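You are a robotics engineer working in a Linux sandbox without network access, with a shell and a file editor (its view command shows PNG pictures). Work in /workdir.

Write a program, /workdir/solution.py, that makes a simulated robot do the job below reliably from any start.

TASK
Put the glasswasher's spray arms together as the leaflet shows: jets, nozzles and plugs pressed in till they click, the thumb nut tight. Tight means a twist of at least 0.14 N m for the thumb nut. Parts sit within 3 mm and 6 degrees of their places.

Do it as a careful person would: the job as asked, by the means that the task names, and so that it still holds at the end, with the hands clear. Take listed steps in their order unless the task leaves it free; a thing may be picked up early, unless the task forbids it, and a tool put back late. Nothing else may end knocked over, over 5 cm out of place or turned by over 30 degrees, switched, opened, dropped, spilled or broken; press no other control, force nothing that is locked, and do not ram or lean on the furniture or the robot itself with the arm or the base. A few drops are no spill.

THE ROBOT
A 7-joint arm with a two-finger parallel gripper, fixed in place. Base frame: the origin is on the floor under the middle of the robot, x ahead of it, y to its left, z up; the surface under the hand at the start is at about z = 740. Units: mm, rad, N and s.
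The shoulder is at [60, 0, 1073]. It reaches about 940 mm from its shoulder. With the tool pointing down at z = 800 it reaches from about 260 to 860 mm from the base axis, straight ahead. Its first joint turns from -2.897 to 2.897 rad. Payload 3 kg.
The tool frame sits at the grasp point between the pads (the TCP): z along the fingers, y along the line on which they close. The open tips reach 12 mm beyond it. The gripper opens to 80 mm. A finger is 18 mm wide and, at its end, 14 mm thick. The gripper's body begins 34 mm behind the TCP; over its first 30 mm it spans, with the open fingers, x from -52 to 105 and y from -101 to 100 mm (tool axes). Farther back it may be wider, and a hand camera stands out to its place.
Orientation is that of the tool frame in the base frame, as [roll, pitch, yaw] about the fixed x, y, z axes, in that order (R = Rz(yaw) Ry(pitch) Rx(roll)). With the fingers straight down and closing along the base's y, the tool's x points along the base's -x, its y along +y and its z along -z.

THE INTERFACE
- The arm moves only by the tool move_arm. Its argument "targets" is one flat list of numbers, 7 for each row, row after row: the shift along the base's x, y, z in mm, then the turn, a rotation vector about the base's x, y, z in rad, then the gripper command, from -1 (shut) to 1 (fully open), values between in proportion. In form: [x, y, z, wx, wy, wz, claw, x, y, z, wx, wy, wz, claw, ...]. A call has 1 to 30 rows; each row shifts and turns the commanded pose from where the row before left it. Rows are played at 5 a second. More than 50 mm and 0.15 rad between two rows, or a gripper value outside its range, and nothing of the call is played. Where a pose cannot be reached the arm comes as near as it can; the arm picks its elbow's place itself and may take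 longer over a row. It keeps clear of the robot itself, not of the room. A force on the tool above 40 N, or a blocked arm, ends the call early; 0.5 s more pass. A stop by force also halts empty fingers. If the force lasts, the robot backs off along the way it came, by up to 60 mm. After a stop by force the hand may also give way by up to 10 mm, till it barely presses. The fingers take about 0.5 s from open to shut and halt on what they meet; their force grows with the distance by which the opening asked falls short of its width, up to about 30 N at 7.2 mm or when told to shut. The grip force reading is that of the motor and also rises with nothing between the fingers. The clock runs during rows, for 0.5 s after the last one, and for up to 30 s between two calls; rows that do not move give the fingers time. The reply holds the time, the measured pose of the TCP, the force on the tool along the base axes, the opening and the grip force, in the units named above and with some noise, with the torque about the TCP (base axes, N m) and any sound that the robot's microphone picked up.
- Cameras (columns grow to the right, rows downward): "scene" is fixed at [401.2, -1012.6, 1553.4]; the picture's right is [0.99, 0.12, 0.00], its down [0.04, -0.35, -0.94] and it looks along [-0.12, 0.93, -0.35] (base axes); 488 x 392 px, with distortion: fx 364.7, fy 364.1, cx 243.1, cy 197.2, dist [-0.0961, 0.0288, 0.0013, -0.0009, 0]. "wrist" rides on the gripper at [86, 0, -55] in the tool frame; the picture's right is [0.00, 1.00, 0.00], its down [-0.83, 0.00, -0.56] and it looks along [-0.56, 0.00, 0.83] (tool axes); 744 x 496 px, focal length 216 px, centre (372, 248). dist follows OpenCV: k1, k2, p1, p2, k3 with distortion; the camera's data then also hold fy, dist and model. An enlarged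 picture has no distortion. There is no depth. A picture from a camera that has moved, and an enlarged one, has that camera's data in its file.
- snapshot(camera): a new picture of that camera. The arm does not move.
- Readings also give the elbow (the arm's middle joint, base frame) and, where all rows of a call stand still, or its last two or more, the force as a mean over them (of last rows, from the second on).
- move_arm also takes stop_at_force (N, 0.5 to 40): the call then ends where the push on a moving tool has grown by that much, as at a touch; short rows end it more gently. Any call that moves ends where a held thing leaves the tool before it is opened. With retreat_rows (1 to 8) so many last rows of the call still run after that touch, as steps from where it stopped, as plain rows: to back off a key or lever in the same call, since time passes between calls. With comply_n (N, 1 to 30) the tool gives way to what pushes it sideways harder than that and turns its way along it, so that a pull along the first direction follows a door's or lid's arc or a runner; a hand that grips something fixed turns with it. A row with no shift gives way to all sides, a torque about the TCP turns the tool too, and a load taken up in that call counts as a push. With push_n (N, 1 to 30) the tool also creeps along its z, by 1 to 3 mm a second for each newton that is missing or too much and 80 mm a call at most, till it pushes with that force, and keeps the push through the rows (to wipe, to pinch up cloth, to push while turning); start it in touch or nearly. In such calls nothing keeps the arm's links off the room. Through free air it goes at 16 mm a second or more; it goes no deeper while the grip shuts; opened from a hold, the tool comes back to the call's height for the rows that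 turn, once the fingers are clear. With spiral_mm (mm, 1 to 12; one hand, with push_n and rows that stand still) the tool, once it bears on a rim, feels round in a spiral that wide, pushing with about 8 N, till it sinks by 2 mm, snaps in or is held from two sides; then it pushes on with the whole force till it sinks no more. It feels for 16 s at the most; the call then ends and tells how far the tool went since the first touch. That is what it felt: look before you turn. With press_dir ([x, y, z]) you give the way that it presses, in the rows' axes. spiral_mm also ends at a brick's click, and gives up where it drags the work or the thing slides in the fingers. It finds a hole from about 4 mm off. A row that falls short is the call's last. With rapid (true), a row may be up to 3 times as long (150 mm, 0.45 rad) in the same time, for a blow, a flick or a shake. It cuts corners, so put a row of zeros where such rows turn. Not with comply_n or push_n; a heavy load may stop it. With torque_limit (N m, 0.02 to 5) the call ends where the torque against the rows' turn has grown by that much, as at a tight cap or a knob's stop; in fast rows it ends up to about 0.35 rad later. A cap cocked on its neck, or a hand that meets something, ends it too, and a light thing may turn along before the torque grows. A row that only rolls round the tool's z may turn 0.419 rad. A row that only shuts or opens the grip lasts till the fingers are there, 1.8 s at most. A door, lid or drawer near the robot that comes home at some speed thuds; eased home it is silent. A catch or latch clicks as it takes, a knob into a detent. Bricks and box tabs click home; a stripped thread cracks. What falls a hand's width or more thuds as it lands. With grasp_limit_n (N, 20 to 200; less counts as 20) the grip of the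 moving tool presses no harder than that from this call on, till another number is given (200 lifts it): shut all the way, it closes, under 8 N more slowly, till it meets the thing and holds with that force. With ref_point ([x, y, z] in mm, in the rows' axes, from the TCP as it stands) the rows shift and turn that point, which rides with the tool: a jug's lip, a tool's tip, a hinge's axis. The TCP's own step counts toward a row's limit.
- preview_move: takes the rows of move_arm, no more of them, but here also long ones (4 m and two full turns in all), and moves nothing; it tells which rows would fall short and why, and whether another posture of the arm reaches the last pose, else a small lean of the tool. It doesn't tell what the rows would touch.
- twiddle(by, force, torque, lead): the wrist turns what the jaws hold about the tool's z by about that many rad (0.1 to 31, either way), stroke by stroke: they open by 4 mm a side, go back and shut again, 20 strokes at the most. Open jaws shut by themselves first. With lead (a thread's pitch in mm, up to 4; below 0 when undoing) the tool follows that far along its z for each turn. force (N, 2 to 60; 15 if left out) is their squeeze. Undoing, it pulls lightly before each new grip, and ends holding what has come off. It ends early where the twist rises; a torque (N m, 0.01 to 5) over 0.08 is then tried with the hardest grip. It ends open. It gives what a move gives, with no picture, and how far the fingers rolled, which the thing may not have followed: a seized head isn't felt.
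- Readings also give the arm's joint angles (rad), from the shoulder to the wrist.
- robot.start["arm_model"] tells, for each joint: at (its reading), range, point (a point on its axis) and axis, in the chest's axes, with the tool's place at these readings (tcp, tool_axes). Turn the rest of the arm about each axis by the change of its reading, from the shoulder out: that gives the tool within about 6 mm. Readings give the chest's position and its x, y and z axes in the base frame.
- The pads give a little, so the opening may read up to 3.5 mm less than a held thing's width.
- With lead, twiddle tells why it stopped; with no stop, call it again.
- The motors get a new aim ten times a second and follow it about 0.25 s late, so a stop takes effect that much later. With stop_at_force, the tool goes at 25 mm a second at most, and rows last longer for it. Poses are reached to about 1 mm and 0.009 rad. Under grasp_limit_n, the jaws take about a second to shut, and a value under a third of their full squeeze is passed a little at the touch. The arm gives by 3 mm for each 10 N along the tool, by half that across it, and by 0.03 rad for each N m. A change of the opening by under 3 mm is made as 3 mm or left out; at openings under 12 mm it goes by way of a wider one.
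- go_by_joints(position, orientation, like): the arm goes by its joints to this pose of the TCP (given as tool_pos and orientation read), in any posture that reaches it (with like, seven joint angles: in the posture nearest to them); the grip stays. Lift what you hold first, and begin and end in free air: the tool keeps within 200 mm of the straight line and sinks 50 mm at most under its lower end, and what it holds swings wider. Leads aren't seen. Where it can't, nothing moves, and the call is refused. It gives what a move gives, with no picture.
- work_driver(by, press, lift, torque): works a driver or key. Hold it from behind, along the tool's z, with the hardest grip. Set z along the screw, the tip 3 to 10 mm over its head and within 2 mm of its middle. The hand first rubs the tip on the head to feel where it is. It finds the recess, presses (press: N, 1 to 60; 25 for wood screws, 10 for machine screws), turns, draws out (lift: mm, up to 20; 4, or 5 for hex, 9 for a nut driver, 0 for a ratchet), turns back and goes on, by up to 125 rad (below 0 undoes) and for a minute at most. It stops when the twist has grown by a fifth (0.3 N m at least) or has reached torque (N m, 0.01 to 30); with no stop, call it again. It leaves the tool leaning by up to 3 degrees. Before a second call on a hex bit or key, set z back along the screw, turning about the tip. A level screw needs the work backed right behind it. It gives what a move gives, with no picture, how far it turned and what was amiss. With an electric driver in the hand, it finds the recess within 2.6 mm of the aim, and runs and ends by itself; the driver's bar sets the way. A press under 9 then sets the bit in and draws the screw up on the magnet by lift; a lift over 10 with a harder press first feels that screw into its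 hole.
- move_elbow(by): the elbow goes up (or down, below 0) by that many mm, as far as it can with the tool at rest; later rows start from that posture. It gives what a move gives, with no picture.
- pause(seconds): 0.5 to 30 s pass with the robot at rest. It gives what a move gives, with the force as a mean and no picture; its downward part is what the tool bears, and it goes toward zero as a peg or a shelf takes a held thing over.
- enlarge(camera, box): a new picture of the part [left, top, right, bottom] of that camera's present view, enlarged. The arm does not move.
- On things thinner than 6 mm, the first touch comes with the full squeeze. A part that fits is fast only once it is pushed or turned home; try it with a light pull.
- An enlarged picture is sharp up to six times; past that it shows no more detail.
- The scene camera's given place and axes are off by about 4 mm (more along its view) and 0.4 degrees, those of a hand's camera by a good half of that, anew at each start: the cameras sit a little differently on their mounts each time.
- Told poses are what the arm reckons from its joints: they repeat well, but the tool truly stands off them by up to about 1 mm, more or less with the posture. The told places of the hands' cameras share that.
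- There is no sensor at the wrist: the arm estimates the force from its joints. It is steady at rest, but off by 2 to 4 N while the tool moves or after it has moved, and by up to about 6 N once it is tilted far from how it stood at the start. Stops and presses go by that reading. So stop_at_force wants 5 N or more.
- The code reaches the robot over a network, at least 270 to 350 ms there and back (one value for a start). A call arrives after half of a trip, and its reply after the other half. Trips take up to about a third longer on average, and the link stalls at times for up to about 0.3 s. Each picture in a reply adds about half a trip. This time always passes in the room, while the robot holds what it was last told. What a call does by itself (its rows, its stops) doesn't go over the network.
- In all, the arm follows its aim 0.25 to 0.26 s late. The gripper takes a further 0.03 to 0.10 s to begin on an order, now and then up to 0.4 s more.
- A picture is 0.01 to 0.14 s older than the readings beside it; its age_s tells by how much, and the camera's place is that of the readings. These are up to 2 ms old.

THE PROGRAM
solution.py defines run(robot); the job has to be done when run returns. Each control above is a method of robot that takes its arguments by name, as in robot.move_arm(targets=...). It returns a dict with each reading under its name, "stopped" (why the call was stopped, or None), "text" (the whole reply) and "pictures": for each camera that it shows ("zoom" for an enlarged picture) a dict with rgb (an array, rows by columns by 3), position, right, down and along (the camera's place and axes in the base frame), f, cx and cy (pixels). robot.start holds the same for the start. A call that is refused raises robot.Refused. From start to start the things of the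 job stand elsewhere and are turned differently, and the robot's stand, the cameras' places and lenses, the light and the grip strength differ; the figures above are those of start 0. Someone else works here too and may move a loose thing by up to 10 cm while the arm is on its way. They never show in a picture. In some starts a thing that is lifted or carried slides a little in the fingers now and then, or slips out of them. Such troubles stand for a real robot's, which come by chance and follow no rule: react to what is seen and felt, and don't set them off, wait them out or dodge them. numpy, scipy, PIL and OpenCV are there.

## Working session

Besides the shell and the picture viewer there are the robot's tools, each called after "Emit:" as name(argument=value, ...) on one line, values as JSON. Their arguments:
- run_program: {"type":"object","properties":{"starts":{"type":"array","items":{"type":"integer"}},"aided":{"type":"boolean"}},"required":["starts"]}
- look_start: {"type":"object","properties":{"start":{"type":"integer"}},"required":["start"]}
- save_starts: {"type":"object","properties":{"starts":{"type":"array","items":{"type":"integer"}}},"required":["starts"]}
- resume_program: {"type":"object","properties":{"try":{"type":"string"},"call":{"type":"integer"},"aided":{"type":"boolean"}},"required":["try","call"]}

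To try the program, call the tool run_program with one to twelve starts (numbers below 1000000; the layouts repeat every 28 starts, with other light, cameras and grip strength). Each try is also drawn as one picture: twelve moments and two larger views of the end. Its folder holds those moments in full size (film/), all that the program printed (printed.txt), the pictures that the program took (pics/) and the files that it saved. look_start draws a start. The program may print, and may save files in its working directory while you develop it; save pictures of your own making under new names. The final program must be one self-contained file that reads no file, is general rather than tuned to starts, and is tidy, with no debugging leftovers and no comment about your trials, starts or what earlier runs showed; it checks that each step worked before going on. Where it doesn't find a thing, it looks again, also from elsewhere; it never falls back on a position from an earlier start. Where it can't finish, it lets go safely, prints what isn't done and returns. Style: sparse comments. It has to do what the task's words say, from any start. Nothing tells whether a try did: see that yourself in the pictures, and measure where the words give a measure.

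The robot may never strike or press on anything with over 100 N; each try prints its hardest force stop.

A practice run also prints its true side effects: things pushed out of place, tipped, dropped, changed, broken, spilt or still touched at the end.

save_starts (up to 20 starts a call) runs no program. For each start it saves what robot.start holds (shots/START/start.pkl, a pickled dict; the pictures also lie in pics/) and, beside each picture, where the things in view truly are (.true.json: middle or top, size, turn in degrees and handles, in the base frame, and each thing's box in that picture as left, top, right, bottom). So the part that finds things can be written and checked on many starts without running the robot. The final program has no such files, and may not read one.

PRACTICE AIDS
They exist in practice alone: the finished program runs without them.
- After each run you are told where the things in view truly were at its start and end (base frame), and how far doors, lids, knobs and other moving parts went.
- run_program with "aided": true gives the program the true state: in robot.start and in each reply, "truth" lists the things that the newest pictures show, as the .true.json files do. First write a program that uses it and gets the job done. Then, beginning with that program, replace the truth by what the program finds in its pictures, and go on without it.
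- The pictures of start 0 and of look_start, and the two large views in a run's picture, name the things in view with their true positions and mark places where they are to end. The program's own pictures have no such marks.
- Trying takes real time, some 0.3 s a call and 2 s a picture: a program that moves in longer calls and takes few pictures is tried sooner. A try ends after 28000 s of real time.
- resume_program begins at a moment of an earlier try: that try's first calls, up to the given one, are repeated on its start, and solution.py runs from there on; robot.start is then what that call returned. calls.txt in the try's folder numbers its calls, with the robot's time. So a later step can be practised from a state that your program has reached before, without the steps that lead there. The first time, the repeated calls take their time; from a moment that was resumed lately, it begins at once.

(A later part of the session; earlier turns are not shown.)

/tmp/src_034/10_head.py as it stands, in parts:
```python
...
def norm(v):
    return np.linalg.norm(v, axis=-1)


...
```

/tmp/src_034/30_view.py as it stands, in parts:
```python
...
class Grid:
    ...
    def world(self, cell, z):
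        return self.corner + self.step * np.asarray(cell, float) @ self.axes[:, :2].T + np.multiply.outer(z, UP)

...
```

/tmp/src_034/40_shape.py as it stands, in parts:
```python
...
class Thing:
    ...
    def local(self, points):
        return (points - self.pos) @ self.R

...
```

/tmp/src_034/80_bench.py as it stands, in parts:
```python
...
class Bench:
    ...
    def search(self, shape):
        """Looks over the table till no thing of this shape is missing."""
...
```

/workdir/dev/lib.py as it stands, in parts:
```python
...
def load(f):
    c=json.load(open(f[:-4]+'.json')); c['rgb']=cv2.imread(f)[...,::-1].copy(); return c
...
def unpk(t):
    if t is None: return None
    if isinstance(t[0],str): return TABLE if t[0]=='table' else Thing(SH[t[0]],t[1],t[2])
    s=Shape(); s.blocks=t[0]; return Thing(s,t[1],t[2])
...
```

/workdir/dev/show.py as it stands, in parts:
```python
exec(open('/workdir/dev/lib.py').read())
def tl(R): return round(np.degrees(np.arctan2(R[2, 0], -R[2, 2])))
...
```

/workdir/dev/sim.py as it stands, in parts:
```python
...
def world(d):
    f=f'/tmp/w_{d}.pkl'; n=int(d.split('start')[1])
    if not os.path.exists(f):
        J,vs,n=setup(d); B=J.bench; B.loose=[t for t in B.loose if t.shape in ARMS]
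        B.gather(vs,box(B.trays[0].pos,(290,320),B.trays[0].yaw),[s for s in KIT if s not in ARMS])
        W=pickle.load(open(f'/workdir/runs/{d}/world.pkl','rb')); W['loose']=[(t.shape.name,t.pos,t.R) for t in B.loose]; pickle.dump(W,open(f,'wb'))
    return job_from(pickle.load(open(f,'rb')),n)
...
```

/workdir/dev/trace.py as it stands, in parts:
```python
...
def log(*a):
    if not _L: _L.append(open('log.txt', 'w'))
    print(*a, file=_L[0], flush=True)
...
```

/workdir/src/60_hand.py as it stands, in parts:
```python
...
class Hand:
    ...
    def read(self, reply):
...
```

View /workdir/pics/m.png

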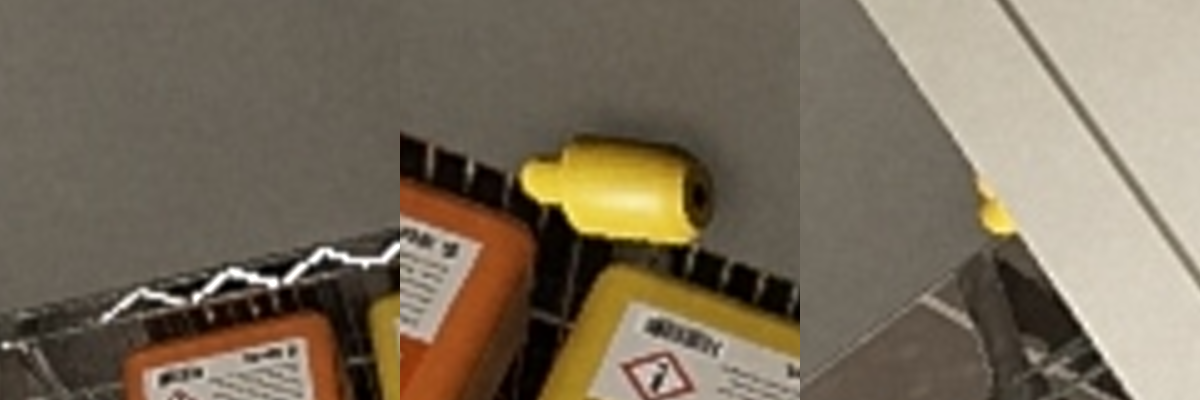

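```bash
cd /workdir; cat /tmp/slips.py; cat dev/trace.py | head -120
```

```text
import glob,re,sys
tot=0;n=0
for d in sorted(glob.glob('/workdir/runs/0[12]*_start*')):
    if int(d.split('/')[-1][:3])<int(sys.argv[1]): continue
    try: L=open(d+'/log.txt').read().split('\n')
    except Exception: continue
    takes=sum(' take: w' in l for l in L); tot+=takes; out=[]
    plan=''
    for i,l in enumerate(L):
        if 'next_plan: ==' in l: plan=re.sub(r'.*clock [\d.]+ ','',l).split('[')[0]
        if 'left the tool' in l or 'slipped out' in l and 'left the tool' not in L[i-1]:
            nx=next((x for x in L[i:i+12] if 'scan:' in x and 'new: []' not in x),'')
            nx=re.sub(r' +',' ',nx.split('new:')[-1].split('gone')[0])[:120]
            out.append(f"   {l.split()[0]} {plan} at {re.search(r'\[ *-?[\d.]+ +-?[\d.]+ +-?[\d.]+ *\]',l).group(0)} -> {nx}"); n+=1
    if out: print(d.split('/')[-1],takes); print('\n'.join(out))
print(tot,n)


# ---- development tracing
import pickle, time, traceback, functools
np.set_printoptions(precision=2, suppress=True, linewidth=220)
_L = []
def log(*a):
    if not _L: _L.append(open('log.txt', 'w'))
    print(*a, file=_L[0], flush=True)
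def _nm(t): return getattr(t.shape, 'name', 'x')
def _ds(t): return f"{_nm(t)} {t.pos.round(1)} t{np.degrees(np.arccos(np.clip(t.axis[2], -1, 1))):.0f} s{t.support:.2f}"
_S = SimpleNamespace(n=0, clock=0, calls=0, job=None, pics=0)
def _wrap(cls, name, after=None, before=None):
    f = getattr(cls, name)
    @functools.wraps(f)
    def g(self, *a, **k):
        b = before(self, *a, **k) if before else None; t = time.process_time()
        try: r = f(self, *a, **k)
        except Retry as e:
            if not getattr(e, 'told', 0): log(f'[{_S.calls}] RETRY in {name}: {e} | {_S.job.hand.pos} w{_S.job.hand.width} {_S.job.hand.stopped}'); e.told = 1
            raise
        if after:
            m = after(self, r, b, *a, **k)
            if m: log(f'[{_S.calls}] {name}:', m, f'({time.process_time() - t:.0f}s)' if time.process_time() - t > 3 else '')
        return r
    setattr(cls, name, g)
def _read(self, r, b, reply):
    _S.calls += 1; _S.clock = reply.get('clock', 0)
    if len(_L) < 2: log('start'); _L.append(open('full.txt', 'w'))
    print(f'[{_S.calls}] {_S.clock} {self.pos} F{self.force} M{np.array(reply.get("moment", 0))} w{self.width} {(self.stopped or "")[:40]}', file=_L[1], flush=True)
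    h = [l for l in reply.get('text', '').split('\n') if 'heard' in l]
    if self.stopped or h or 'rolled' in self.text: return f'{self.pos} F{self.force} w{self.width} {(self.stopped or "")[:70]} {h or ""}'
_wrap(Hand, 'read', _read)
def _look(self, v, b, *a, **k):
    _S.calls += 1; v.n = _S.calls
    pickle.dump((self.pos, self.R, self.width, v.told, v.f, v.centre, self.lens.error, self.lens.gain, cv2.imencode('.jpg', v.raw[..., ::-1], [1, 97])[1], _world()), open(f'v{v.n:04d}.pkl', 'wb'))
_SH = {**{s: s.name for s in (*KIT, HUB)}, TRAY: 'tray', RACK: 'rack', LEAFLET: 'leaflet', TABLE.shape: 'table'}
def _pk(t): return t and (_SH.get(t.shape, t.shape.blocks), t.pos, t.R)
def _world():
    B = _S.job.bench
    return dict(fixtures=[_pk(t) for t in B.fixtures], loose=[_pk(t) for t in B.loose], mounted=[_pk(t) for t in B.mounted], stand=_pk(B.stand), load=_pk(B.hand.load), wanted={s.name: n for s, n in B.wanted.items()}, q=B.hand.q, err=B.hand.lens.error, gain=B.hand.lens.gain)
_wrap(Hand, 'look', _look)
def _survey(self, r, b):
    pickle.dump(_world(), open('world.pkl', 'wb'))
    return f'clock {_S.clock} cal {self.hand.lens.error} rack s{self.rack.support:.2f} hub {self.stand.pos} s{self.stand.support:.2f} fixtures {len(self.fixtures)} missing {[s.name for s in KIT if self.missing(s)]}\n  ' + '\n  '.join(_ds(t) for t in self.loose)
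_wrap(Bench, 'survey', _survey)
_wrap(Bench, 'scan', lambda s, r, b, m, h, *a: f'{m} {h} new: {[_ds(t) for t in s.loose if t not in b]} gone: {[_ds(t) for t in b if t not in s.loose]}', lambda s, *a: s.loose[:])
_wrap(Bench, 'follow_loose', lambda s, r, b, p, v: f'{r} d{p.pos - b.pos} a{np.degrees(norm(rotvec(p.R @ b.R.T))):.1f} s{p.support:.2f}', lambda s, p, v: p.copy())
_wrap(Bench, 'follow_stand', lambda s, r, b, *a: f'{r} d{s.stand.pos - b.pos} r{np.degrees(rotvec(s.stand.R @ b.R.T))} s{s.stand.support:.2f}', lambda s, *a: s.stand.copy())
_wrap(Bench, 'find_stand', lambda s, r, b: _ds(s.stand))
def _tl(R): return round(np.degrees(np.arctan2(R[2, 0], -R[2, 2])))
_wrap(Job, 'next_plan', lambda s, p, b, *a: f'===== clock {_S.clock} {_ds(p.part)} cost {p.cost:.2f} w{p.grip.width:.0f} tilts {_tl(p.part.R @ p.take_turn)}/{_tl(p.target.R @ p.held.R.T)} held {p.held.pos.round(0)} lift {p.lift} seat {p.seat.pos[:2].round(0) if p.seat else None} at {p.target.pos.round(0)}')
_wrap(Job, 'take', lambda s, r, b: f'w{s.hand.width}')
_wrap(Job, 'look_past_load', lambda s, r, b, v: f'd{s.hand.load.pos - s.gripped.pos} r{np.degrees(rotvec(s.hand.load.R @ s.gripped.R.T))[1]:.1f} s{s.hand.load.support:.2f}')
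_wrap(Job, 'lower_in', lambda s, r, b, e, n: f'{r} {n} height {s.height_over(s.plan.seat):.1f} F{s.hand.force}')
_wrap(Job, 'press_home', lambda s, r, b, seat: f'{s.hand.clicks > b} {_nm(seat)} {seat.pos[:2].round(0)}', lambda s, seat: s.hand.clicks)
_wrap(Job, 'bring')
_wrap(Job, 'turn_arms', lambda s, r, b, by, **k: f'{by:.2f} {k} yaw {s.bench.stand.yaw:.2f}')
_wrap(Chooser, 'slide', lambda s, r, b, p: f'{_ds(p)} {r and r[1]}')
_wrap(Job, 'drag', lambda s, r, b, p: 'done')
_wrap(Job, 'seated', lambda s, r, b, *a: f'{r} {_ds(_S.fit)} d{_S.fit.pos - s.bench.placed(a[0]).pos}')
_wrap(Job, 'screw_down', lambda s, r, b: s.hand.text.replace('\n', ' | ')[:500])
import sys
_wrap(Hand, 'trace', lambda s, r, b, q: f'REFUSED {b[0][:260]} | from {b[1].round(2).tolist()} to {q.round(2).tolist()} room {s.arm.own_room(np.linspace(b[1], q, 5)).round()} got {s.q.round(2).tolist()} off {norm(s.arm.forward(q)[0][0] - s.pos):.0f} | {s.text[-200:] if norm(s.arm.forward(q)[0][0] - s.pos) > 8 else ""}'.replace('\n', ' '), lambda s, q: (str(sys.exc_info()[1]), s.q))
_wrap(Window, 'fit', lambda s, r, b, *a, **k: setattr(_S, 'fit', r))
_fit = fit
def fit(*a, **k): _S.fit = _fit(*a, **k); return _S.fit
for _n in ('set_down', 'mount', 'put_back'): _wrap(Job, _n)
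_init = Job.__init__
def _new(self, robot): _S.job = self; _S.calls = -1; _init(self, robot)
Job.__init__ = _new
_run = run
def run(robot):
    try: _run(robot)
    except Exception: log(traceback.format_exc()); print('EXCEPTION')
    log('END clock', _S.clock, 'cpu', round(time.process_time()))
```

```bash
cd /workdir; cat src/75_plan.py; sed -n 1,74p src/10_head.py
```

```text
SPINS = rot_z(np.radians(np.arange(0, 360, 12)))
HALF_TURNS = rot_z(np.array([0, np.pi]))
HOVER = 65.0
SIGHT_LINE = np.outer(np.linspace(0.3, 0.9, 9), CAMERA_AT)
TILTS = np.radians([0, 12, -12, 24, -24, 33, 39, -33, 45, -39, -45, 52, -52, 60, -60, 68, 76, 84, 90])


def own_frame(part):
    """The thing's frame; a round part's is spun till its y is level."""
    return part.R if part.shape in ARMS else frame_about(part.axis) @ rot_z(np.pi / 2)


def side_grip(shape, tilt, cost, spread=9):
    """The ways to pinch a round part's side with the hand at one tilt to its axis."""
    turn, (low, high) = tool_frame(0.0, tilt), shape.band
    spots = np.array([[x, 0, z] for x in np.arange(-spread, spread + 1, 3.0) for z in np.arange(-1, 15.1, 1.5)])
    line = spots[:, None] + np.linspace(-0.5, 0.5, 31)[:, None] * (high - low) * turn[2]
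    touch = ((np.abs(line[..., 0]) < 7.8) & (line[..., 2] < 11)).mean(1) * (high - low)
    costs = ramp(touch, 11, 4) ** 2 + 0.025 * np.abs(spots[:, 0]) + 0.004 * spots[:, 2]
    return SimpleNamespace(turn=turn, places=((low + high) / 2 * UP - spots @ turn.T)[touch > 4], costs=costs[touch > 4],
                           width=2 * shape.radius, cost=cost, spins=SPINS, true=True)


def top_grip(shape):
    """A pinch of a ring's topmost millimetres, for where the fingers cannot get down beside it."""
    grip = side_grip(shape, 0.0, 0.0)
    grip.places, grip.costs = np.array([(shape.high + 8.6) * UP]), np.zeros(1)
    return grip


def bar_grip(yaw, tilt, along, heights, width):
    return SimpleNamespace(turn=tool_frame(yaw, tilt), places=np.array([[along, 0, z] for z in heights]), width=width,
                           costs=0.1 * np.arange(len(heights)), cost=2 * abs(tilt) + 0.025 * abs(along),
                           spins=HALF_TURNS, true=True)


def rolling_grips(shape):
    """Pinches of a spray arm's sleeve or boss along its length, with which it can be rolled over."""
    (handle, width), grips = shape.handle, []
    spots = np.array([[x, 0, z] for x in np.arange(-7.5, 8, 1.5) for z in np.arange(3, 11, 1.0)])
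    probes = np.vstack([skin(fingers(width + 6).blocks, 3.5), HAND_SKIN])
    for turn in tool_frame(np.pi / 2, np.radians(np.arange(-180, 180, 15))):
        places = handle - spots @ turn.T
        free = slack([Thing(shape, np.zeros(3))], probes, places, np.tile(turn, (len(spots), 1, 1)), 5.0) > 1.0
        costs = 0.04 * (np.abs(spots[:, 0]) + spots[:, 2])
        grips.append(SimpleNamespace(turn=turn, places=places[free], costs=costs[free], width=width, cost=0.0,
                                     spins=HALF_TURNS, true=True))
    return grips


def tilt_cost(tilt):
    """A lowered camera sees the seat edge-on, so such tilts are dear."""
    return 0.7 * abs(tilt) + 0.15 * (tilt < 0) + 4.5 * max(-tilt - 0.35, 0)


def fitting_grips(shape):
    """Grips with which a thing can be put in its place, the handiest first."""
    if shape is WASH_ARM:
        return [bar_grip(yaw, tilt, 0, (55, 57), 22.0) for tilt in (0, -0.2, 0.3, -0.4, 0.5, 0.7) for yaw in (np.pi / 2, 0)]
    if shape is RINSE_ARM:
        return [bar_grip(0, tilt, along, (15.5, 17.5), 22.0 if along else 40.0)
                for tilt in (0, -0.2, 0.3, -0.45, 0.55) for along in (0, 33, -33, 50, -50)]
    if shape is NUT:
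        return [side_grip(shape, 0.0, 0.0, 0)]
    return sorted((side_grip(shape, tilt, tilt_cost(tilt)) for tilt in TILTS), key=lambda grip: grip.cost)


def grabs(part, yaw):
    """Pinches of a push-fit part from above, across any two spots of it that friction will hold."""
    profile = np.array(part.shape.profile, float)
    section = np.linspace(profile[:-1], profile[1:], 6).reshape(-1, 1, 2)
    outline = (section[..., :1] * heading(np.arange(36) * np.pi / 18) + section[..., 1:] * UP).reshape(-1, 3)
    spots = np.array([[x, 0, z] for x in np.arange(-9, 9.1, 1.0) for z in np.arange(4, 14, 1.2)])
    grips = []
    for tilt in (0, 0.3, -0.3, 0.6, 0.8):
        for turn in own_frame(part).T @ tool_frame(yaw + np.radians(np.arange(0, 360, 6)), tilt):
            points = outline @ turn
            ends = points[:, 1].min(), points[:, 1].max()
            zones = [points[np.abs(points[:, 1] - end) < 0.6] for end in ends]
            first, second = (zone.mean(0) for zone in zones)
            middle, skew = (first + second) / 2, np.arccos(unit(second - first)[1])
            pads = [spots[:, None] + zone - middle for zone in zones]
            margin = np.min([np.minimum(9 - np.abs(pad[..., 0]), 12 - pad[..., 2]).max(1) for pad in pads], 0)
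            costs = ramp(margin, 5, 1) ** 2 + ramp(spots[:, 2], 8, 13) ** 2 + ramp(np.abs(spots[:, 0]), 3, 10) ** 2
            if skew < 0.55:
                grips.append(SimpleNamespace(turn=turn, places=(middle - spots[margin > 1.2]) @ turn.T, costs=costs[margin > 1.2],
                                             width=ends[1] - ends[0], cost=0.5 + 4 * skew ** 2 + abs(tilt),
                                             spins=np.eye(3)[None], true=False))
    return sorted(grips, key=lambda grip: grip.cost)


def goal_set(origins, frames, costs, lifts, seats=None):
    """Poses in which a thing may be let go, from one of several heights above them."""
    count = len(frames)
    return SimpleNamespace(origins=np.broadcast_to(origins, (count, 3)), frames=np.array(frames),
                           costs=np.broadcast_to(costs, count), lifts=lifts, seats=seats or [None] * count)


class Planner:
    """Chooses the hand's poses for taking and placing; it shuns those that have failed."""

    def __init__(self, arm):
        self.arm, self.failed = arm, []

    def rate(self, things, origins, frames, turn, places, width, margin=6.0):
        """The cost of the hand's pose for each place of a grip and each frame of the thing, and the postures."""
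        arm, R, p = self.arm, frames @ turn, origins + (frames @ places.T).transpose(2, 0, 1)
        crowd, strain, q = np.zeros(p.shape[:2]), np.zeros(len(R)), np.zeros((len(R), 7))
        crowd[:, (R[:, 2, 2] > 0.05) | (np.abs(R[:, 2, 1]) > 0.3)] = np.inf

        def check(probes, rise, least, ample):
            k, s = np.nonzero(np.isfinite(crowd))
            if len(k):
                room = slack(things, probes, p[k, s] + rise * UP, R[s], ample)
                crowd[k, s] = np.maximum(crowd[k, s], np.where(room < least, np.inf, 1.5 * ramp(room, ample, least) ** 2))

        wide = fingers(width + margin).blocks
        check(skin(wide, 30.0), 0, 0.7, 3.0)
        check(HAND_SKIN[::9], 0, 3.0, 12.0)
        live = np.flatnonzero(np.isfinite(crowd).any(0))
        if not len(live):
            return crowd, q
        middle = p[:, live].mean(0)
        q[live], reached = arm.postures(middle, R[live])
        above, lifted = arm.solve(middle + HOVER * UP, R[live], q[live], 10)
        limit, poise = np.minimum(arm.ease(q[live]), arm.ease(above))
        room, spare = arm_slack(things, arm, q[live]), np.minimum(arm.own_room(q[live]), arm.own_room(above))
        strain[live] = (ramp(limit, 0.4, 0.08) ** 2 + 1.5 * ramp(poise, 0.16, 0.04) ** 2 + ramp(room, 40, 8) ** 2
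                        + 1.5 * ramp(spare, 25, 0) ** 2 + 0.3 * (1 + R[live, 2, 2]) + 2 * np.abs(R[live, 2, 1])
                        + 0.02 * np.abs(q[live, 6]))
        crowd[:, live[~(reached & lifted & (limit > 0.07) & (poise > 0.035) & (room > 6) & (spare > 4))]] = np.inf
        check(skin(wide, 3.5), 0, 0.7, 3.0)
        check(skin(fingers(width).blocks[[0, 3]], 3.5), 0, 0.7, 3.0)
        check(HAND_SKIN, 0, 3.0, 12.0)
        for rise in (8, 20, 40):
            check(skin(wide, 6.0), rise, 0.7, 3.0)
        for rise in (35, 70):
            check(HAND_SKIN[::2], rise, 3.0, 12.0)
        for pos, frame in self.failed:
            crowd += 0.8 * (norm(p - pos) < 8) * ((R * frame).sum((1, 2)) > 2.93)
        return crowd + strain, q

    def move(self, things, part, grips, goals, bound=np.inf):
        """The cheapest way to take a thing and bring it to one of the goals, or None."""
        best, own = None, own_frame(part)
        for grip in grips:
            if grip.cost + goals.costs.min() + 0.2 > bound or not len(grip.places):
                continue
            frames = own @ grip.spins
            take, take_q = self.rate(things, part.pos, frames, grip.turn, grip.places, grip.width)
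            so_far = grip.cost + grip.costs + take.min(1)
            chosen = np.argsort(so_far)[:10]
            for lift, lift_cost in goals.lifts:
                chosen = chosen[so_far[chosen] + lift_cost + goals.costs.min() < bound]
                if not len(chosen):
                    break
                put, put_q = self.rate(things, goals.origins + lift * UP, goals.frames, grip.turn, grip.places[chosen], grip.width)
                total = so_far[chosen, None] + put + goals.costs + lift_cost
                if part.shape.profile:
                    total += 0.6 * ramp(slack(things, SIGHT_LINE, goals.origins + 22 * UP, goals.frames @ grip.turn, 14.0), 14, 6)
                row, goal = np.unravel_index(total.argmin(), total.shape)
                if total[row, goal] < bound:
                    k, bound = chosen[row], total[row, goal]
                    spin = take[k].argmin()
                    best = SimpleNamespace(
                        cost=bound, part=part, grip=grip, lift=lift, seat=goals.seats[goal],
                        take_at=part.R.T @ frames[spin] @ grip.places[k], take_turn=part.R.T @ frames[spin] @ grip.turn,
                        take_q=take_q[spin], put_q=put_q[goal], held=Thing(part.shape, -grip.places[k] @ grip.turn, grip.turn.T),
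                        target=Thing(part.shape, goals.origins[goal], goals.frames[goal]))
        return best

    def touch(self, things, spots, q):
        """The handiest way to put the shut fingertips on each of the spots in turn: TCP offset, frame and posture."""
        options = []
        for tilt in (0, 0.15, -0.15, 0.3, -0.3, 0.5, -0.5, 0.75, -0.75):
            turn = tool_frame(0.0, tilt)
            place = turn @ [8.0 * np.sign(tilt), 0, -12]
            costs, postures = zip(*(self.rate(things, spot, SPINS, turn, place[None], 0.0, 0.0) for spot in spots))
            costs = np.max(costs, (0, 1)) + 3 * abs(tilt) + 0.3 * (tilt != 0) + 0.1 * np.abs(postures[0] - q).max(1)
            options += [(cost, spin @ place, spin @ turn, posture) for cost, spin, posture in zip(costs, SPINS, postures[0])]
        cost, *way = min(options, key=lambda option: option[0])
        return way if np.isfinite(cost) else None

    def shun(self, plan):
        R = plan.target.R @ plan.held.R.T
        self.failed += [(plan.part.world(plan.take_at), plan.part.R @ plan.take_turn), (plan.target.pos - R @ plan.held.pos, R)]


"""Assembles the glasswasher's spray arms with the wrist camera and the gripper."""
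import copy
import itertools
from types import SimpleNamespace

import cv2
import numpy as np
from scipy import ndimage
from scipy.spatial.transform import Rotation

UP = np.array([0.0, 0.0, 1.0])
CAMERA_AT = np.array([86.0, 0.0, -55.0])
CAMERA_AXES = np.array([[0.0, -0.829, -0.559], [1.0, 0.0, 0.0], [0.0, -0.559, 0.829]])


def unit(v):
    v = np.asarray(v, float)
    return v / (np.linalg.norm(v, axis=-1, keepdims=True) + 1e-12)


def norm(v):
    return np.linalg.norm(v, axis=-1)


def rot(v):
    return Rotation.from_rotvec(v).as_matrix()


def rotvec(m):
    return Rotation.from_matrix(m).as_rotvec()


def rot_z(a):
    return rot(np.multiply.outer(a, UP))


def heading(a):
    return np.stack([np.cos(a), np.sin(a), 0 * np.asarray(a, float)], -1)


def bearing(v):
    v = np.asarray(v)
    return np.arctan2(v[..., 1], v[..., 0])


def wrap(a, period=2 * np.pi):
    return (a + period / 2) % period - period / 2


def at_height(p, z):
    return np.array([p[0], p[1], z], float)


def frame_about(axis):
    side = unit(np.cross(axis, UP if abs(axis[2]) < 0.9 else [1.0, 0.0, 0.0]))
    return np.column_stack([side, np.cross(axis, side), axis])


def turn_onto(a, b):
    """The least rotation that takes the direction a to b."""
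    return rot(unit(np.cross(a, b)) * np.arccos(np.clip(a @ b, -1, 1)))


def roll_pitch_yaw(R):
    yaw = bearing(R[:, 0])
    rest = rot_z(-yaw) @ R
    return np.array([np.arctan2(-rest[1, 2], rest[1, 1]), np.arctan2(-rest[2, 0], rest[0, 0]), yaw])


def tool_frame(yaw, tilt=0.0):
    """Fingers down with the camera facing yaw; a positive tilt raises the camera."""
    return rot_z(yaw) @ rot(np.multiply.outer(tilt, [0.0, 1.0, 0.0])) @ np.diag([-1.0, 1.0, -1.0])
```

```bash
cd /workdir; cat > /tmp/slips2.py <<'E'
import glob,re,sys,numpy as np
rows=[];nruns=0;seen=set()
def vec(s): return np.array([float(x) for x in re.search(r'\[ *(-?[\d.]+) +(-?[\d.]+) +(-?[\d.]+) *\]',s).groups()])
for d in sorted(glob.glob('/workdir/runs/0[123]*_start*')):
    if int(d.split('/')[-1][:3])<15: continue
    try:
        L=open(d+'/log.txt').read().split('\n'); C={int(l.split()[0]):l.split() for l in open(d+'/calls.txt') if l.split() and l.split()[0].isdigit()}
        F={int(l[1:l.index(']')]):l for l in open(d+'/full.txt')}
    except Exception as e: continue
    nruns+=1
    plan='';take=0
    for i,l in enumerate(L):
        if 'next_plan: ==' in l: plan=re.sub(r'.*clock [\d.]+ ','',l).split('[')[0]; pw=re.search(r' w(\d+)',l).group(1)
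        if ' take: w' in l: take=int(l[1:l.index(']')])
        if 'left the tool' in l and ' read:' in l:
            n=int(l[1:l.index(']')]); p=vec(l.split('read:')[1])
            nx=next((x for x in L[i:i+16] if 'scan:' in x and 'new: []' not in x),'')
            try: q=vec(nx.split('new:')[1]); dist=np.linalg.norm((q-p)[:2])
            except Exception: dist=-1
            prev=max(k for k in F if k<n); p0=vec(F[prev][F[prev].index(']')+1:]); t0=float(F[prev].split()[1]); t1=float(F[n].split()[1])
            tt=float(F[take].split()[1]) if take in F else 0
            kind=C.get(n,['','','','?'])[3]
            print(f"{d.split('/')[-1]:14s} {n:4d} {plan:14s} w{pw} {kind:13s} z{p[2]:.0f} moved {np.linalg.norm((p-p0)[:2]):4.0f} dz {p[2]-p0[2]:4.0f} in {t1-t0:.1f}s  since take {t1-tt:5.1f}  flew {dist:.0f}")
print(nruns)
E
python3 /tmp/slips2.py
```

```text
024_start40      30 bearing bush   w40 move_arm      z894 moved   39 dz   14 in 1.8s  since take  16.0  flew 144
024_start42      28 bearing bush   w40 go_by_joints  z917 moved  327 dz   92 in 2.2s  since take   2.2  flew 157
024_start42      91 wash arm       w22 move_arm      z962 moved    1 dz   96 in 2.1s  since take   2.1  flew 1
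024_start46     311 wash jet       w21 go_by_joints  z902 moved  300 dz    1 in 4.4s  since take   6.3  flew 195
024_start47     401 rinse arm      w40 move_arm      z802 moved    1 dz   29 in 1.1s  since take  40.1  flew 20
026_start55     362 rinse arm      w40 go_by_joints  z944 moved  160 dz    2 in 1.8s  since take   4.0  flew 37
026_start57     430 rinse nozzle   w27 move_arm      z898 moved    0 dz   70 in 2.0s  since take   2.0  flew 94
026_start59     380 arm spacer     w44 move_arm      z825 moved    0 dz   51 in 1.5s  since take  50.3  flew 9
026_start63      39 bearing bush   w40 go_by_joints  z826 moved    0 dz    0 in 0.9s  since take   0.9  flew 4
026_start63      82 wash arm       w22 move_arm      z950 moved    1 dz   84 in 1.6s  since take   1.6  flew 3
026_start63     487 rinse nozzle   w28 move_arm      z896 moved    1 dz  -26 in 1.6s  since take   6.7  flew 71
026_start65     235 wash jet       w21 go_by_joints  z906 moved   55 dz   -3 in 2.2s  since take   4.0  flew 100
027_start58     138 wash jet       w21 go_by_joints  z867 moved  339 dz   29 in 2.0s  since take   2.0  flew 150
027_start72     340 rinse arm      w40 move_arm      z822 moved    1 dz   50 in 1.5s  since take  52.3  flew 6
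027_start72     384 rinse nozzle   w28 go_by_joints  z892 moved  142 dz    0 in 2.0s  since take   3.7  flew 111
027_start73     350 rinse arm      w40 go_by_joints  z943 moved  188 dz   -0 in 1.6s  since take   3.8  flew 267
028_start19     295 rinse arm      w40 move_arm      z927 moved    1 dz   72 in 3.0s  since take   3.0  flew 55
030_start77     715 thumb nut      w35 move_arm      z824 moved    0 dz   51 in 1.4s  since take  31.0  flew 1
030_start79     382 rinse arm      w40 move_arm      z945 moved    0 dz  120 in 2.4s  since take   2.4  flew 10
030_start83      58 wash arm       w22 move_arm      z963 moved   44 dz   -6 in 2.0s  since take   7.7  flew 56
030_start84      83 wash jet       w28 move_arm      z820 moved    1 dz  -20 in 1.7s  since take   6.9  flew 23
030_start84     476 rinse arm      w40 move_arm      z824 moved    1 dz   50 in 1.4s  since take  38.8  flew 1
030_start84     683 rinse nozzle   w28 go_by_joints  z828 moved   89 dz   -2 in 2.0s  since take   2.0  flew 56
030_start87     315 end plug       w24 go_by_joints  z948 moved   93 dz    1 in 2.0s  since take   4.1  flew 127
030_start87     457 rinse nozzle   w27 move_arm      z821 moved    1 dz  -45 in 2.8s  since take   6.5  flew 6
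033_start105    532 rinse nozzle   w17 move_arm      z903 moved    0 dz   65 in 1.5s  since take   1.5  flew 0
033_start88     535 rinse arm      w40 go_by_joints  z951 moved  138 dz    9 in 1.9s  since take   4.1  flew 21
033_start98     202 wash jet       w21 go_by_joints  z934 moved   94 dz    1 in 1.5s  since take   3.3  flew 111
033_start98     421 rinse arm      w40 move_arm      z940 moved    0 dz  115 in 2.3s  since take   2.3  flew 30
033_start99     462 rinse nozzle   w17 move_arm      z868 moved    1 dz   42 in 1.7s  since take   1.7  flew 53
034_start101    352 rinse arm      w40 go_by_joints  z965 moved  110 dz   -3 in 1.7s  since take   4.3  flew 27
034_start101    406 rinse arm      w40 move_arm      z990 moved    0 dz  133 in 2.5s  since take   2.5  flew 182
034_start101    432 rinse arm      w40 move_arm      z830 moved    0 dz   52 in 1.4s  since take  88.5  flew 12
034_start101    574 rinse nozzle   w17 move_arm      z879 moved    1 dz   58 in 1.6s  since take   1.6  flew 153
034_start101    775 thumb nut      w35 move_arm      z823 moved    1 dz   50 in 1.4s  since take  33.5  flew 3
034_start101    794 thumb nut      w35 move_arm      z822 moved    1 dz   50 in 1.5s  since take  72.6  flew 3
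034_start103    298 end plug       w24 move_arm      z830 moved    1 dz   44 in 1.4s  since take  45.3  flew 2
034_start104    412 rinse nozzle   w28 move_arm      z804 moved    1 dz  -20 in 1.5s  since take   6.7  flew 191
034_start107    226 wash jet       w21 go_by_joints  z928 moved   67 dz    1 in 2.0s  since take   4.0  flew 79
034_start107    411 rinse arm      w40 go_by_joints  z949 moved  146 dz    4 in 1.8s  since take   4.0  flew 3
034_start107    529 rinse nozzle   w17 go_by_joints  z866 moved  209 dz   28 in 1.6s  since take   1.6  flew 40
034_start109     59 wash arm       w22 go_by_joints  z982 moved  109 dz   -3 in 2.1s  since take   4.3  flew 5
034_start109    654 rinse nozzle   w17 go_by_joints  z858 moved  118 dz   21 in 1.9s  since take   1.9  flew -1
034_start110    479 rinse arm      w40 move_arm      z825 moved    0 dz   50 in 1.6s  since take  49.7  flew 2
034_start111    621 rinse nozzle   w17 move_arm      z940 moved    0 dz  120 in 2.4s  since take   2.4  flew 134
034_start116     52 wash arm       w22 move_arm      z864 moved    1 dz   51 in 1.6s  since take  45.6  flew 1
034_start116     72 wash arm       w22 move_arm      z959 moved    1 dz   93 in 1.9s  since take   1.9  flew 10
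94
```

```bash
cd /workdir; cat > /tmp/a.py <<'E'
exec(open('/workdir/dev/lib.py').read())
import re
def vec(s): return np.array([float(x) for x in re.search(r'\[ *(-?[\d.]+) +(-?[\d.]+) +(-?[\d.]+) *\]',s).groups()])
cases=[]
for d in sorted(glob.glob('/workdir/runs/03[34]_start*')):
    name=d.split('/')[-1]; W=pickle.load(open(d+'/world.pkl','rb')); tr=[unpk(t) for t in W['fixtures'] if isinstance(t[0],str) and t[0]=='tray']
    for l in open(d+'/log.txt'):
        if 'next_plan: ==' in l and 'seat None' in l:
            n=int(l[1:l.index(']')]); at=vec(l.split(' at ')[-1]); fr=vec(l.split('clock')[1])
            print(name,n,re.sub(r'.*clock [\d.]+ ','',l).split('[')[0],re.search(r' t\d+',l).group(0),re.search(r'cost [\d.]+ w\d+',l).group(0),'from',tr[0].local(fr)[:2].round(),'to',tr[0].local(at)[:2].round(),'other tray',tr[0].local(tr[1].pos)[:2].round(),'hub',tr[0].local(unpk(W['stand']).pos)[:2].round())
            cases.append((name,n,fr))
pickle.dump(cases,open('/tmp/cases.pkl','wb'))
E
python3 /tmp/a.py
```

```text
033_start105 108 wash jet   t180 cost 1.84 w21 from [-171.  154.] to [-86.  37.] other tray [-612.  -10.] hub [-291.    3.]
033_start105 301 end plug   t180 cost 2.69 w24 from [-57. 215.] to [-167.  136.] other tray [-612.  -10.] hub [-291.    3.]
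033_start105 446 rinse nozzle   t90 cost 1.49 w28 from [  15. -154.] to [-566.  -28.] other tray [-612.  -10.] hub [-291.    3.]
033_start88 214 wash jet   t180 cost 1.65 w21 from [-29. 215.] to [-223. -109.] other tray [-671.    9.] hub [-311.   81.]
033_start88 286 wash jet   t89 cost 1.01 w21 from [-103.    2.] to [-223. -109.] other tray [-671.    9.] hub [-311.   81.]
033_start88 380 end plug   t133 cost 0.42 w24 from [-83. 136.] to [-223. -109.] other tray [-671.    9.] hub [-311.   81.]
033_start88 393 end plug   t130 cost 0.48 w24 from [-91. 122.] to [-224. -109.] other tray [-671.    9.] hub [-311.   81.]
033_start89 403 rinse nozzle   t92 cost 1.28 w28 from [111. -72.] to [-410. -145.] other tray [-648.   -8.] hub [-278.    8.]
033_start89 477 rinse nozzle   t153 cost 1.11 w17 from [ 115. -159.] to [-410. -145.] other tray [-648.   -8.] hub [-278.    8.]
033_start89 565 rinse nozzle   t160 cost 2.00 w17 from [ -33. -158.] to [-410. -145.] other tray [-648.   -8.] hub [-278.    8.]
033_start89 715 thumb nut   t0 cost 0.87 w35 from [143.  94.] to [-409. -145.] other tray [-648.   -8.] hub [-278.    8.]
033_start90 267 end plug   t132 cost 0.39 w24 from [151. -47.] to [-193. -140.] other tray [-666.    1.] hub [-320.  -28.]
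033_start90 451 rinse nozzle   t90 cost 1.73 w28 from [ 110. -140.] to [-614.  -99.] other tray [-666.    1.] hub [-320.  -28.]
033_start90 664 thumb nut   t0 cost 0.18 w35 from [ 41. 111.] to [-73.  80.] other tray [-666.    1.] hub [-320.  -28.]
033_start92 41 wash arm   t103 cost 1.37 w22 from [-552.  -14.] to [-210. -146.] other tray [-621.  -13.] hub [-354.   -9.]
033_start92 53 wash arm   t93 cost 4.17 w22 from [-549.  -12.] to [-550. -106.] other tray [-621.  -13.] hub [-354.   -9.]
033_start92 287 end plug   t180 cost 1.32 w24 from [-70.  63.] to [-210. -146.] other tray [-621.  -13.] hub [-354.   -9.]
033_start92 448 rinse nozzle   t88 cost 2.27 w28 from [  96. -157.] to [-170. -106.] other tray [-621.  -13.] hub [-354.   -9.]
033_start92 500 rinse nozzle   t112 cost 1.98 w22 from [   7. -163.] to [-170. -106.] other tray [-621.  -13.] hub [-354.   -9.]
033_start92 680 thumb nut   t0 cost 0.18 w35 from [  8. 111.] to [-10.  94.] other tray [-621.  -13.] hub [-354.   -9.]
033_start93 70 wash jet   t180 cost 2.07 w21 from [-87. 207.] to [-469.   87.] other tray [-660.   15.] hub [-279.   12.]
033_start93 417 rinse nozzle   t90 cost 1.38 w27 from [110. -81.] to [-470.   67.] other tray [-660.   15.] hub [-279.   12.]
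033_start93 486 rinse nozzle   t89 cost 1.31 w27 from [  29. -156.] to [-469.   67.] other tray [-660.   15.] hub [-279.   12.]
033_start94 224 wash jet   t159 cost 0.89 w21 from [  2. 208.] to [-219. -139.] other tray [-606.    4.] hub [-288.   63.]
033_start94 255 wash jet   t180 cost 2.62 w21 from [-210. -132.] to [-544.  -96.] other tray [-606.    4.] hub [-288.   63.]
033_start94 329 end plug   t90 cost 0.89 w24 from [-122.  196.] to [-219. -139.] other tray [-606.    4.] hub [-288.   63.]
033_start94 481 rinse nozzle   t89 cost 1.44 w28 from [  28. -160.] to [-219. -139.] other tray [-606.    4.] hub [-288.   63.]
033_start95 399 rinse nozzle   t91 cost 1.32 w28 from [112. -91.] to [-27.  85.] other tray [-642.  -33.] hub [-308.  -10.]
033_start95 465 rinse nozzle   t90 cost 1.33 w27 from [  53. -158.] to [-576.  -96.] other tray [-642.  -33.] hub [-308.  -10.]
033_start95 652 thumb nut   t0 cost 0.20 w35 from [101.  99.] to [-47.  84.] other tray [-642.  -33.] hub [-308.  -10.]
033_start96 408 rinse nozzle   t89 cost 1.58 w28 from [  52. -160.] to [-205. -135.] other tray [-636.   12.] hub [-366.   70.]
033_start96 485 rinse nozzle   t89 cost 0.80 w28 from [ -16. -195.] to [-206. -136.] other tray [-636.   12.] hub [-366.   70.]
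033_start96 642 thrust washer   t0 cost 1.02 w34 from [-100.  144.] to [-233. -135.] other tray [-636.   12.] hub [-366.   70.]
033_start97 267 end plug   t90 cost 0.90 w29 from [-47. 152.] to [-207.  -70.] other tray [-655.   20.] hub [-333.   99.]
033_start97 337 end plug   t180 cost 1.35 w24 from [-73. 124.] to [-207.  -70.] other tray [-655.   20.] hub [-333.   99.]
033_start97 462 rinse nozzle   t92 cost 1.95 w28 from [ 110. -133.] to [-207. -110.] other tray [-655.   20.] hub [-333.   99.]
033_start97 536 rinse nozzle   t90 cost 1.41 w28 from [  28. -157.] to [-207. -110.] other tray [-655.   20.] hub [-333.   99.]
033_start97 723 thumb nut   t0 cost 0.34 w35 from [102. 143.] to [52. 90.] other tray [-655.   20.] hub [-333.   99.]
033_start98 41 wash arm   t101 cost 0.35 w22 from [-582.    7.] to [-437. -139.] other tray [-648.    4.] hub [-369.   70.]
033_start98 53 wash arm   t89 cost 0.24 w22 from [-580.    6.] to [-437. -139.] other tray [-648.    4.] hub [-369.   70.]
033_start98 454 rinse nozzle   t91 cost 1.21 w28 from [ 111. -104.] to [-211. -111.] other tray [-648.    4.] hub [-369.   70.]
033_start98 466 rinse nozzle   t91 cost 1.27 w28 from [ 114. -104.] to [-211. -111.] other tray [-648.    4.] hub [-369.   70.]
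033_start98 475 rinse nozzle   t90 cost 1.44 w28 from [ 115. -104.] to [-211. -111.] other tray [-648.    4.] hub [-369.   70.]
033_start98 549 rinse nozzle   t89 cost 1.39 w27 from [  71. -158.] to [-211. -111.] other tray [-648.    4.] hub [-369.   70.]
033_start98 715 thrust washer   t0 cost 1.47 w34 from [-101.  138.] to [-211. -111.] other tray [-648.    4.] hub [-369.   70.]
033_start98 768 thumb nut   t0 cost 0.18 w35 from [ 54. 138.] to [-211. -111.] other tray [-648.    4.] hub [-369.   70.]
033_start99 406 rinse nozzle   t99 cost 0.49 w17 from [120. -79.] to [-564.  -79.] other tray [-612.   12.] hub [-328.   -8.]
033_start99 420 rinse nozzle   t98 cost 0.80 w17 from [120. -79.] to [-564.  -79.] other tray [-612.   12.] hub [-328.   -8.]
033_start99 517 rinse nozzle   t90 cost 1.59 w28 from [  82. -153.] to [-564.  -79.] other tray [-612.   12.] hub [-328.   -8.]
033_start99 582 rinse nozzle   t90 cost 1.35 w28 from [ -27. -153.] to [-564.  -79.] other tray [-612.   12.] hub [-328.   -8.]
034_start100 405 rinse nozzle   t89 cost 1.79 w28 from [ 114. -132.] to [-502.  -76.] other tray [-564.    9.] hub [-285.   23.]
034_start100 460 rinse nozzle   t90 cost 1.38 w28 from [  28. -155.] to [-502.  -76.] other tray [-564.    9.] hub [-285.   23.]
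034_start100 538 rinse nozzle   t105 cost 1.83 w27 from [ -35. -162.] to [-502.  -76.] other tray [-564.    9.] hub [-285.   23.]
034_start100 548 rinse nozzle   t107 cost 1.78 w27 from [ -34. -163.] to [-502.  -76.] other tray [-564.    9.] hub [-285.   23.]
034_start101 360 rinse arm   t177 cost 1.49 w40 from [-581.   17.] to [-606.  -45.] other tray [-652.  -32.] hub [-367.  -20.]
034_start101 393 rinse arm   t91 cost 2.97 w40 from [-606.  -45.] to [-701.  -42.] other tray [-652.  -32.] hub [-367.  -20.]
034_start101 465 rinse nozzle   t90 cost 1.61 w27 from [  98. -155.] to [-30.  93.] other tray [-652.  -32.] hub [-367.  -20.]
034_start101 526 rinse nozzle   t109 cost 1.36 w28 from [  48. -162.] to [-203. -132.] other tray [-652.  -32.] hub [-367.  -20.]
034_start101 535 rinse nozzle   t97 cost 1.61 w28 from [  53. -163.] to [-203. -132.] other tray [-652.  -32.] hub [-367.  -20.]
034_start101 587 rinse nozzle   t89 cost 1.20 w17 from [-208.   33.] to [-51.  93.] other tray [-652.  -32.] hub [-367.  -20.]
034_start102 104 wash jet   t180 cost 3.77 w21 from [ 65. 217.] to [-174.   41.] other tray [-658.   -1.] hub [-346.  -63.]
034_start102 173 wash jet   t180 cost 1.41 w21 from [-175.  -82.] to [-599.  -98.] other tray [-658.   -1.] hub [-346.  -63.]
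034_start102 340 end plug   t180 cost 2.61 w24 from [87. 37.] to [-174.   41.] other tray [-658.   -1.] hub [-346.  -63.]
034_start102 490 rinse nozzle   t88 cost 1.29 w28 from [  47. -156.] to [-174.   41.] other tray [-658.   -1.] hub [-346.  -63.]
034_start103 99 wash jet   t111 cost 0.83 w28 from [-66.  13.] to [-233. -123.] other tray [-654.   42.] hub [-364.   66.]
034_start103 425 rinse nozzle   t89 cost 1.74 w28 from [  93. -154.] to [-213. -124.] other tray [-654.   42.] hub [-364.   66.]
034_start103 500 rinse nozzle   t90 cost 3.02 w27 from [ -10. -160.] to [-213. -124.] other tray [-654.   42.] hub [-364.   66.]
034_start103 567 rinse nozzle   t85 cost 1.83 w26 from [  25. -163.] to [-213. -124.] other tray [-654.   42.] hub [-364.   66.]
034_start103 577 rinse nozzle   t87 cost 2.04 w26 from [  24. -164.] to [-213. -124.] other tray [-654.   42.] hub [-364.   66.]
034_start103 589 rinse nozzle   t98 cost 1.12 w17 from [  18. -165.] to [-213. -124.] other tray [-654.   42.] hub [-364.   66.]
034_start103 738 thumb nut   t0 cost 0.16 w35 from [ 77. 129.] to [-64.  90.] other tray [-654.   42.] hub [-364.   66.]
034_start104 399 rinse nozzle   t90 cost 1.60 w28 from [  17. -158.] to [-228. -135.] other tray [-655.    9.] hub [-311.   81.]
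034_start104 515 rinse nozzle   t90 cost 1.22 w28 from [ -36. -152.] to [-229. -135.] other tray [-655.    9.] hub [-311.   81.]
034_start106 103 wash jet   t180 cost 1.34 w21 from [163.  -0.] to [-542.  -87.] other tray [-602.   25.] hub [-292.  -31.]
034_start106 321 end plug   t180 cost 1.81 w24 from [  8. 112.] to [-182.  112.] other tray [-602.   25.] hub [-292.  -31.]
034_start106 391 end plug   t89 cost 1.00 w29 from [ 108. -156.] to [-542.  -87.] other tray [-602.   25.] hub [-292.  -31.]
034_start106 511 rinse nozzle   t91 cost 1.31 w28 from [  73. -154.] to [-542.  -67.] other tray [-602.   25.] hub [-292.  -31.]
034_start106 580 rinse nozzle   t90 cost 1.28 w27 from [   4. -156.] to [-542.  -67.] other tray [-602.   25.] hub [-292.  -31.]
034_start106 762 thumb nut   t0 cost 0.27 w35 from [ 86. 122.] to [-42.  92.] other tray [-602.   25.] hub [-292.  -31.]
034_start107 443 rinse nozzle   t91 cost 1.28 w28 from [ 108. -100.] to [-217. -139.] other tray [-604.    4.] hub [-311.   96.]
034_start108 367 rinse nozzle   t91 cost 1.24 w28 from [109. -98.] to [-60.  59.] other tray [-629.    8.] hub [-300.   10.]
034_start108 432 rinse nozzle   t84 cost 2.21 w22 from [ 104. -145.] to [-60.  59.] other tray [-629.    8.] hub [-300.   10.]
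034_start108 441 rinse nozzle   t81 cost 2.71 w22 from [ 102. -146.] to [-60.  59.] other tray [-629.    8.] hub [-300.   10.]
034_start109 411 rinse nozzle   t90 cost 1.33 w27 from [110. -90.] to [-224. -146.] other tray [-606.  -11.] hub [-254.   50.]
034_start109 491 rinse nozzle   t88 cost 2.40 w28 from [  90. -157.] to [-224. -146.] other tray [-606.  -11.] hub [-254.   50.]
034_start109 560 rinse nozzle   t89 cost 1.23 w27 from [  59. -154.] to [-224. -146.] other tray [-606.  -11.] hub [-254.   50.]
034_start110 71 wash jet   t180 cost 1.79 w21 from [-170.  163.] to [-190.  129.] other tray [-661.   19.] hub [-358.   -5.]
034_start110 86 wash jet   t180 cost 1.34 w21 from [-239.  138.] to [-591.  -70.] other tray [-661.   19.] hub [-358.   -5.]
034_start110 153 wash jet   t180 cost 2.18 w21 from [-176.  -17.] to [-191.  -51.] other tray [-661.   19.] hub [-358.   -5.]
034_start110 342 end plug   t180 cost 2.64 w24 from [ 31. 215.] to [-191.  109.] other tray [-661.   19.] hub [-358.   -5.]
034_start110 518 rinse nozzle   t180 cost 1.71 w17 from [110. -63.] to [29. 89.] other tray [-661.   19.] hub [-358.   -5.]
034_start110 586 rinse nozzle   t91 cost 1.87 w17 from [ 100. -157.] to [30. 89.] other tray [-661.   19.] hub [-358.   -5.]
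034_start110 655 rinse nozzle   t92 cost 1.36 w28 from [ -26. -153.] to [-190.  -71.] other tray [-661.   19.] hub [-358.   -5.]
034_start111 450 rinse nozzle   t91 cost 1.37 w28 from [108. -87.] to [-205.  -55.] other tray [-670.  -41.] hub [-408.    5.]
034_start111 521 rinse nozzle   t90 cost 1.43 w27 from [ 112. -144.] to [-205.  -55.] other tray [-670.  -41.] hub [-408.    5.]
034_start111 583 rinse nozzle   t125 cost 1.12 w17 from [ -35. -164.] to [-206.  -55.] other tray [-670.  -41.] hub [-408.    5.]
034_start116 230 wash jet   t180 cost 1.74 w21 from [-28. 215.] to [-221. -109.] other tray [-669.   11.] hub [-309.   82.]
034_start116 304 wash jet   t90 cost 1.02 w21 from [-98.   9.] to [-221. -109.] other tray [-669.   11.] hub [-309.   82.]
034_start116 398 end plug   t132 cost 0.41 w24 from [-82. 136.] to [-221. -109.] other tray [-669.   11.] hub [-309.   82.]
```

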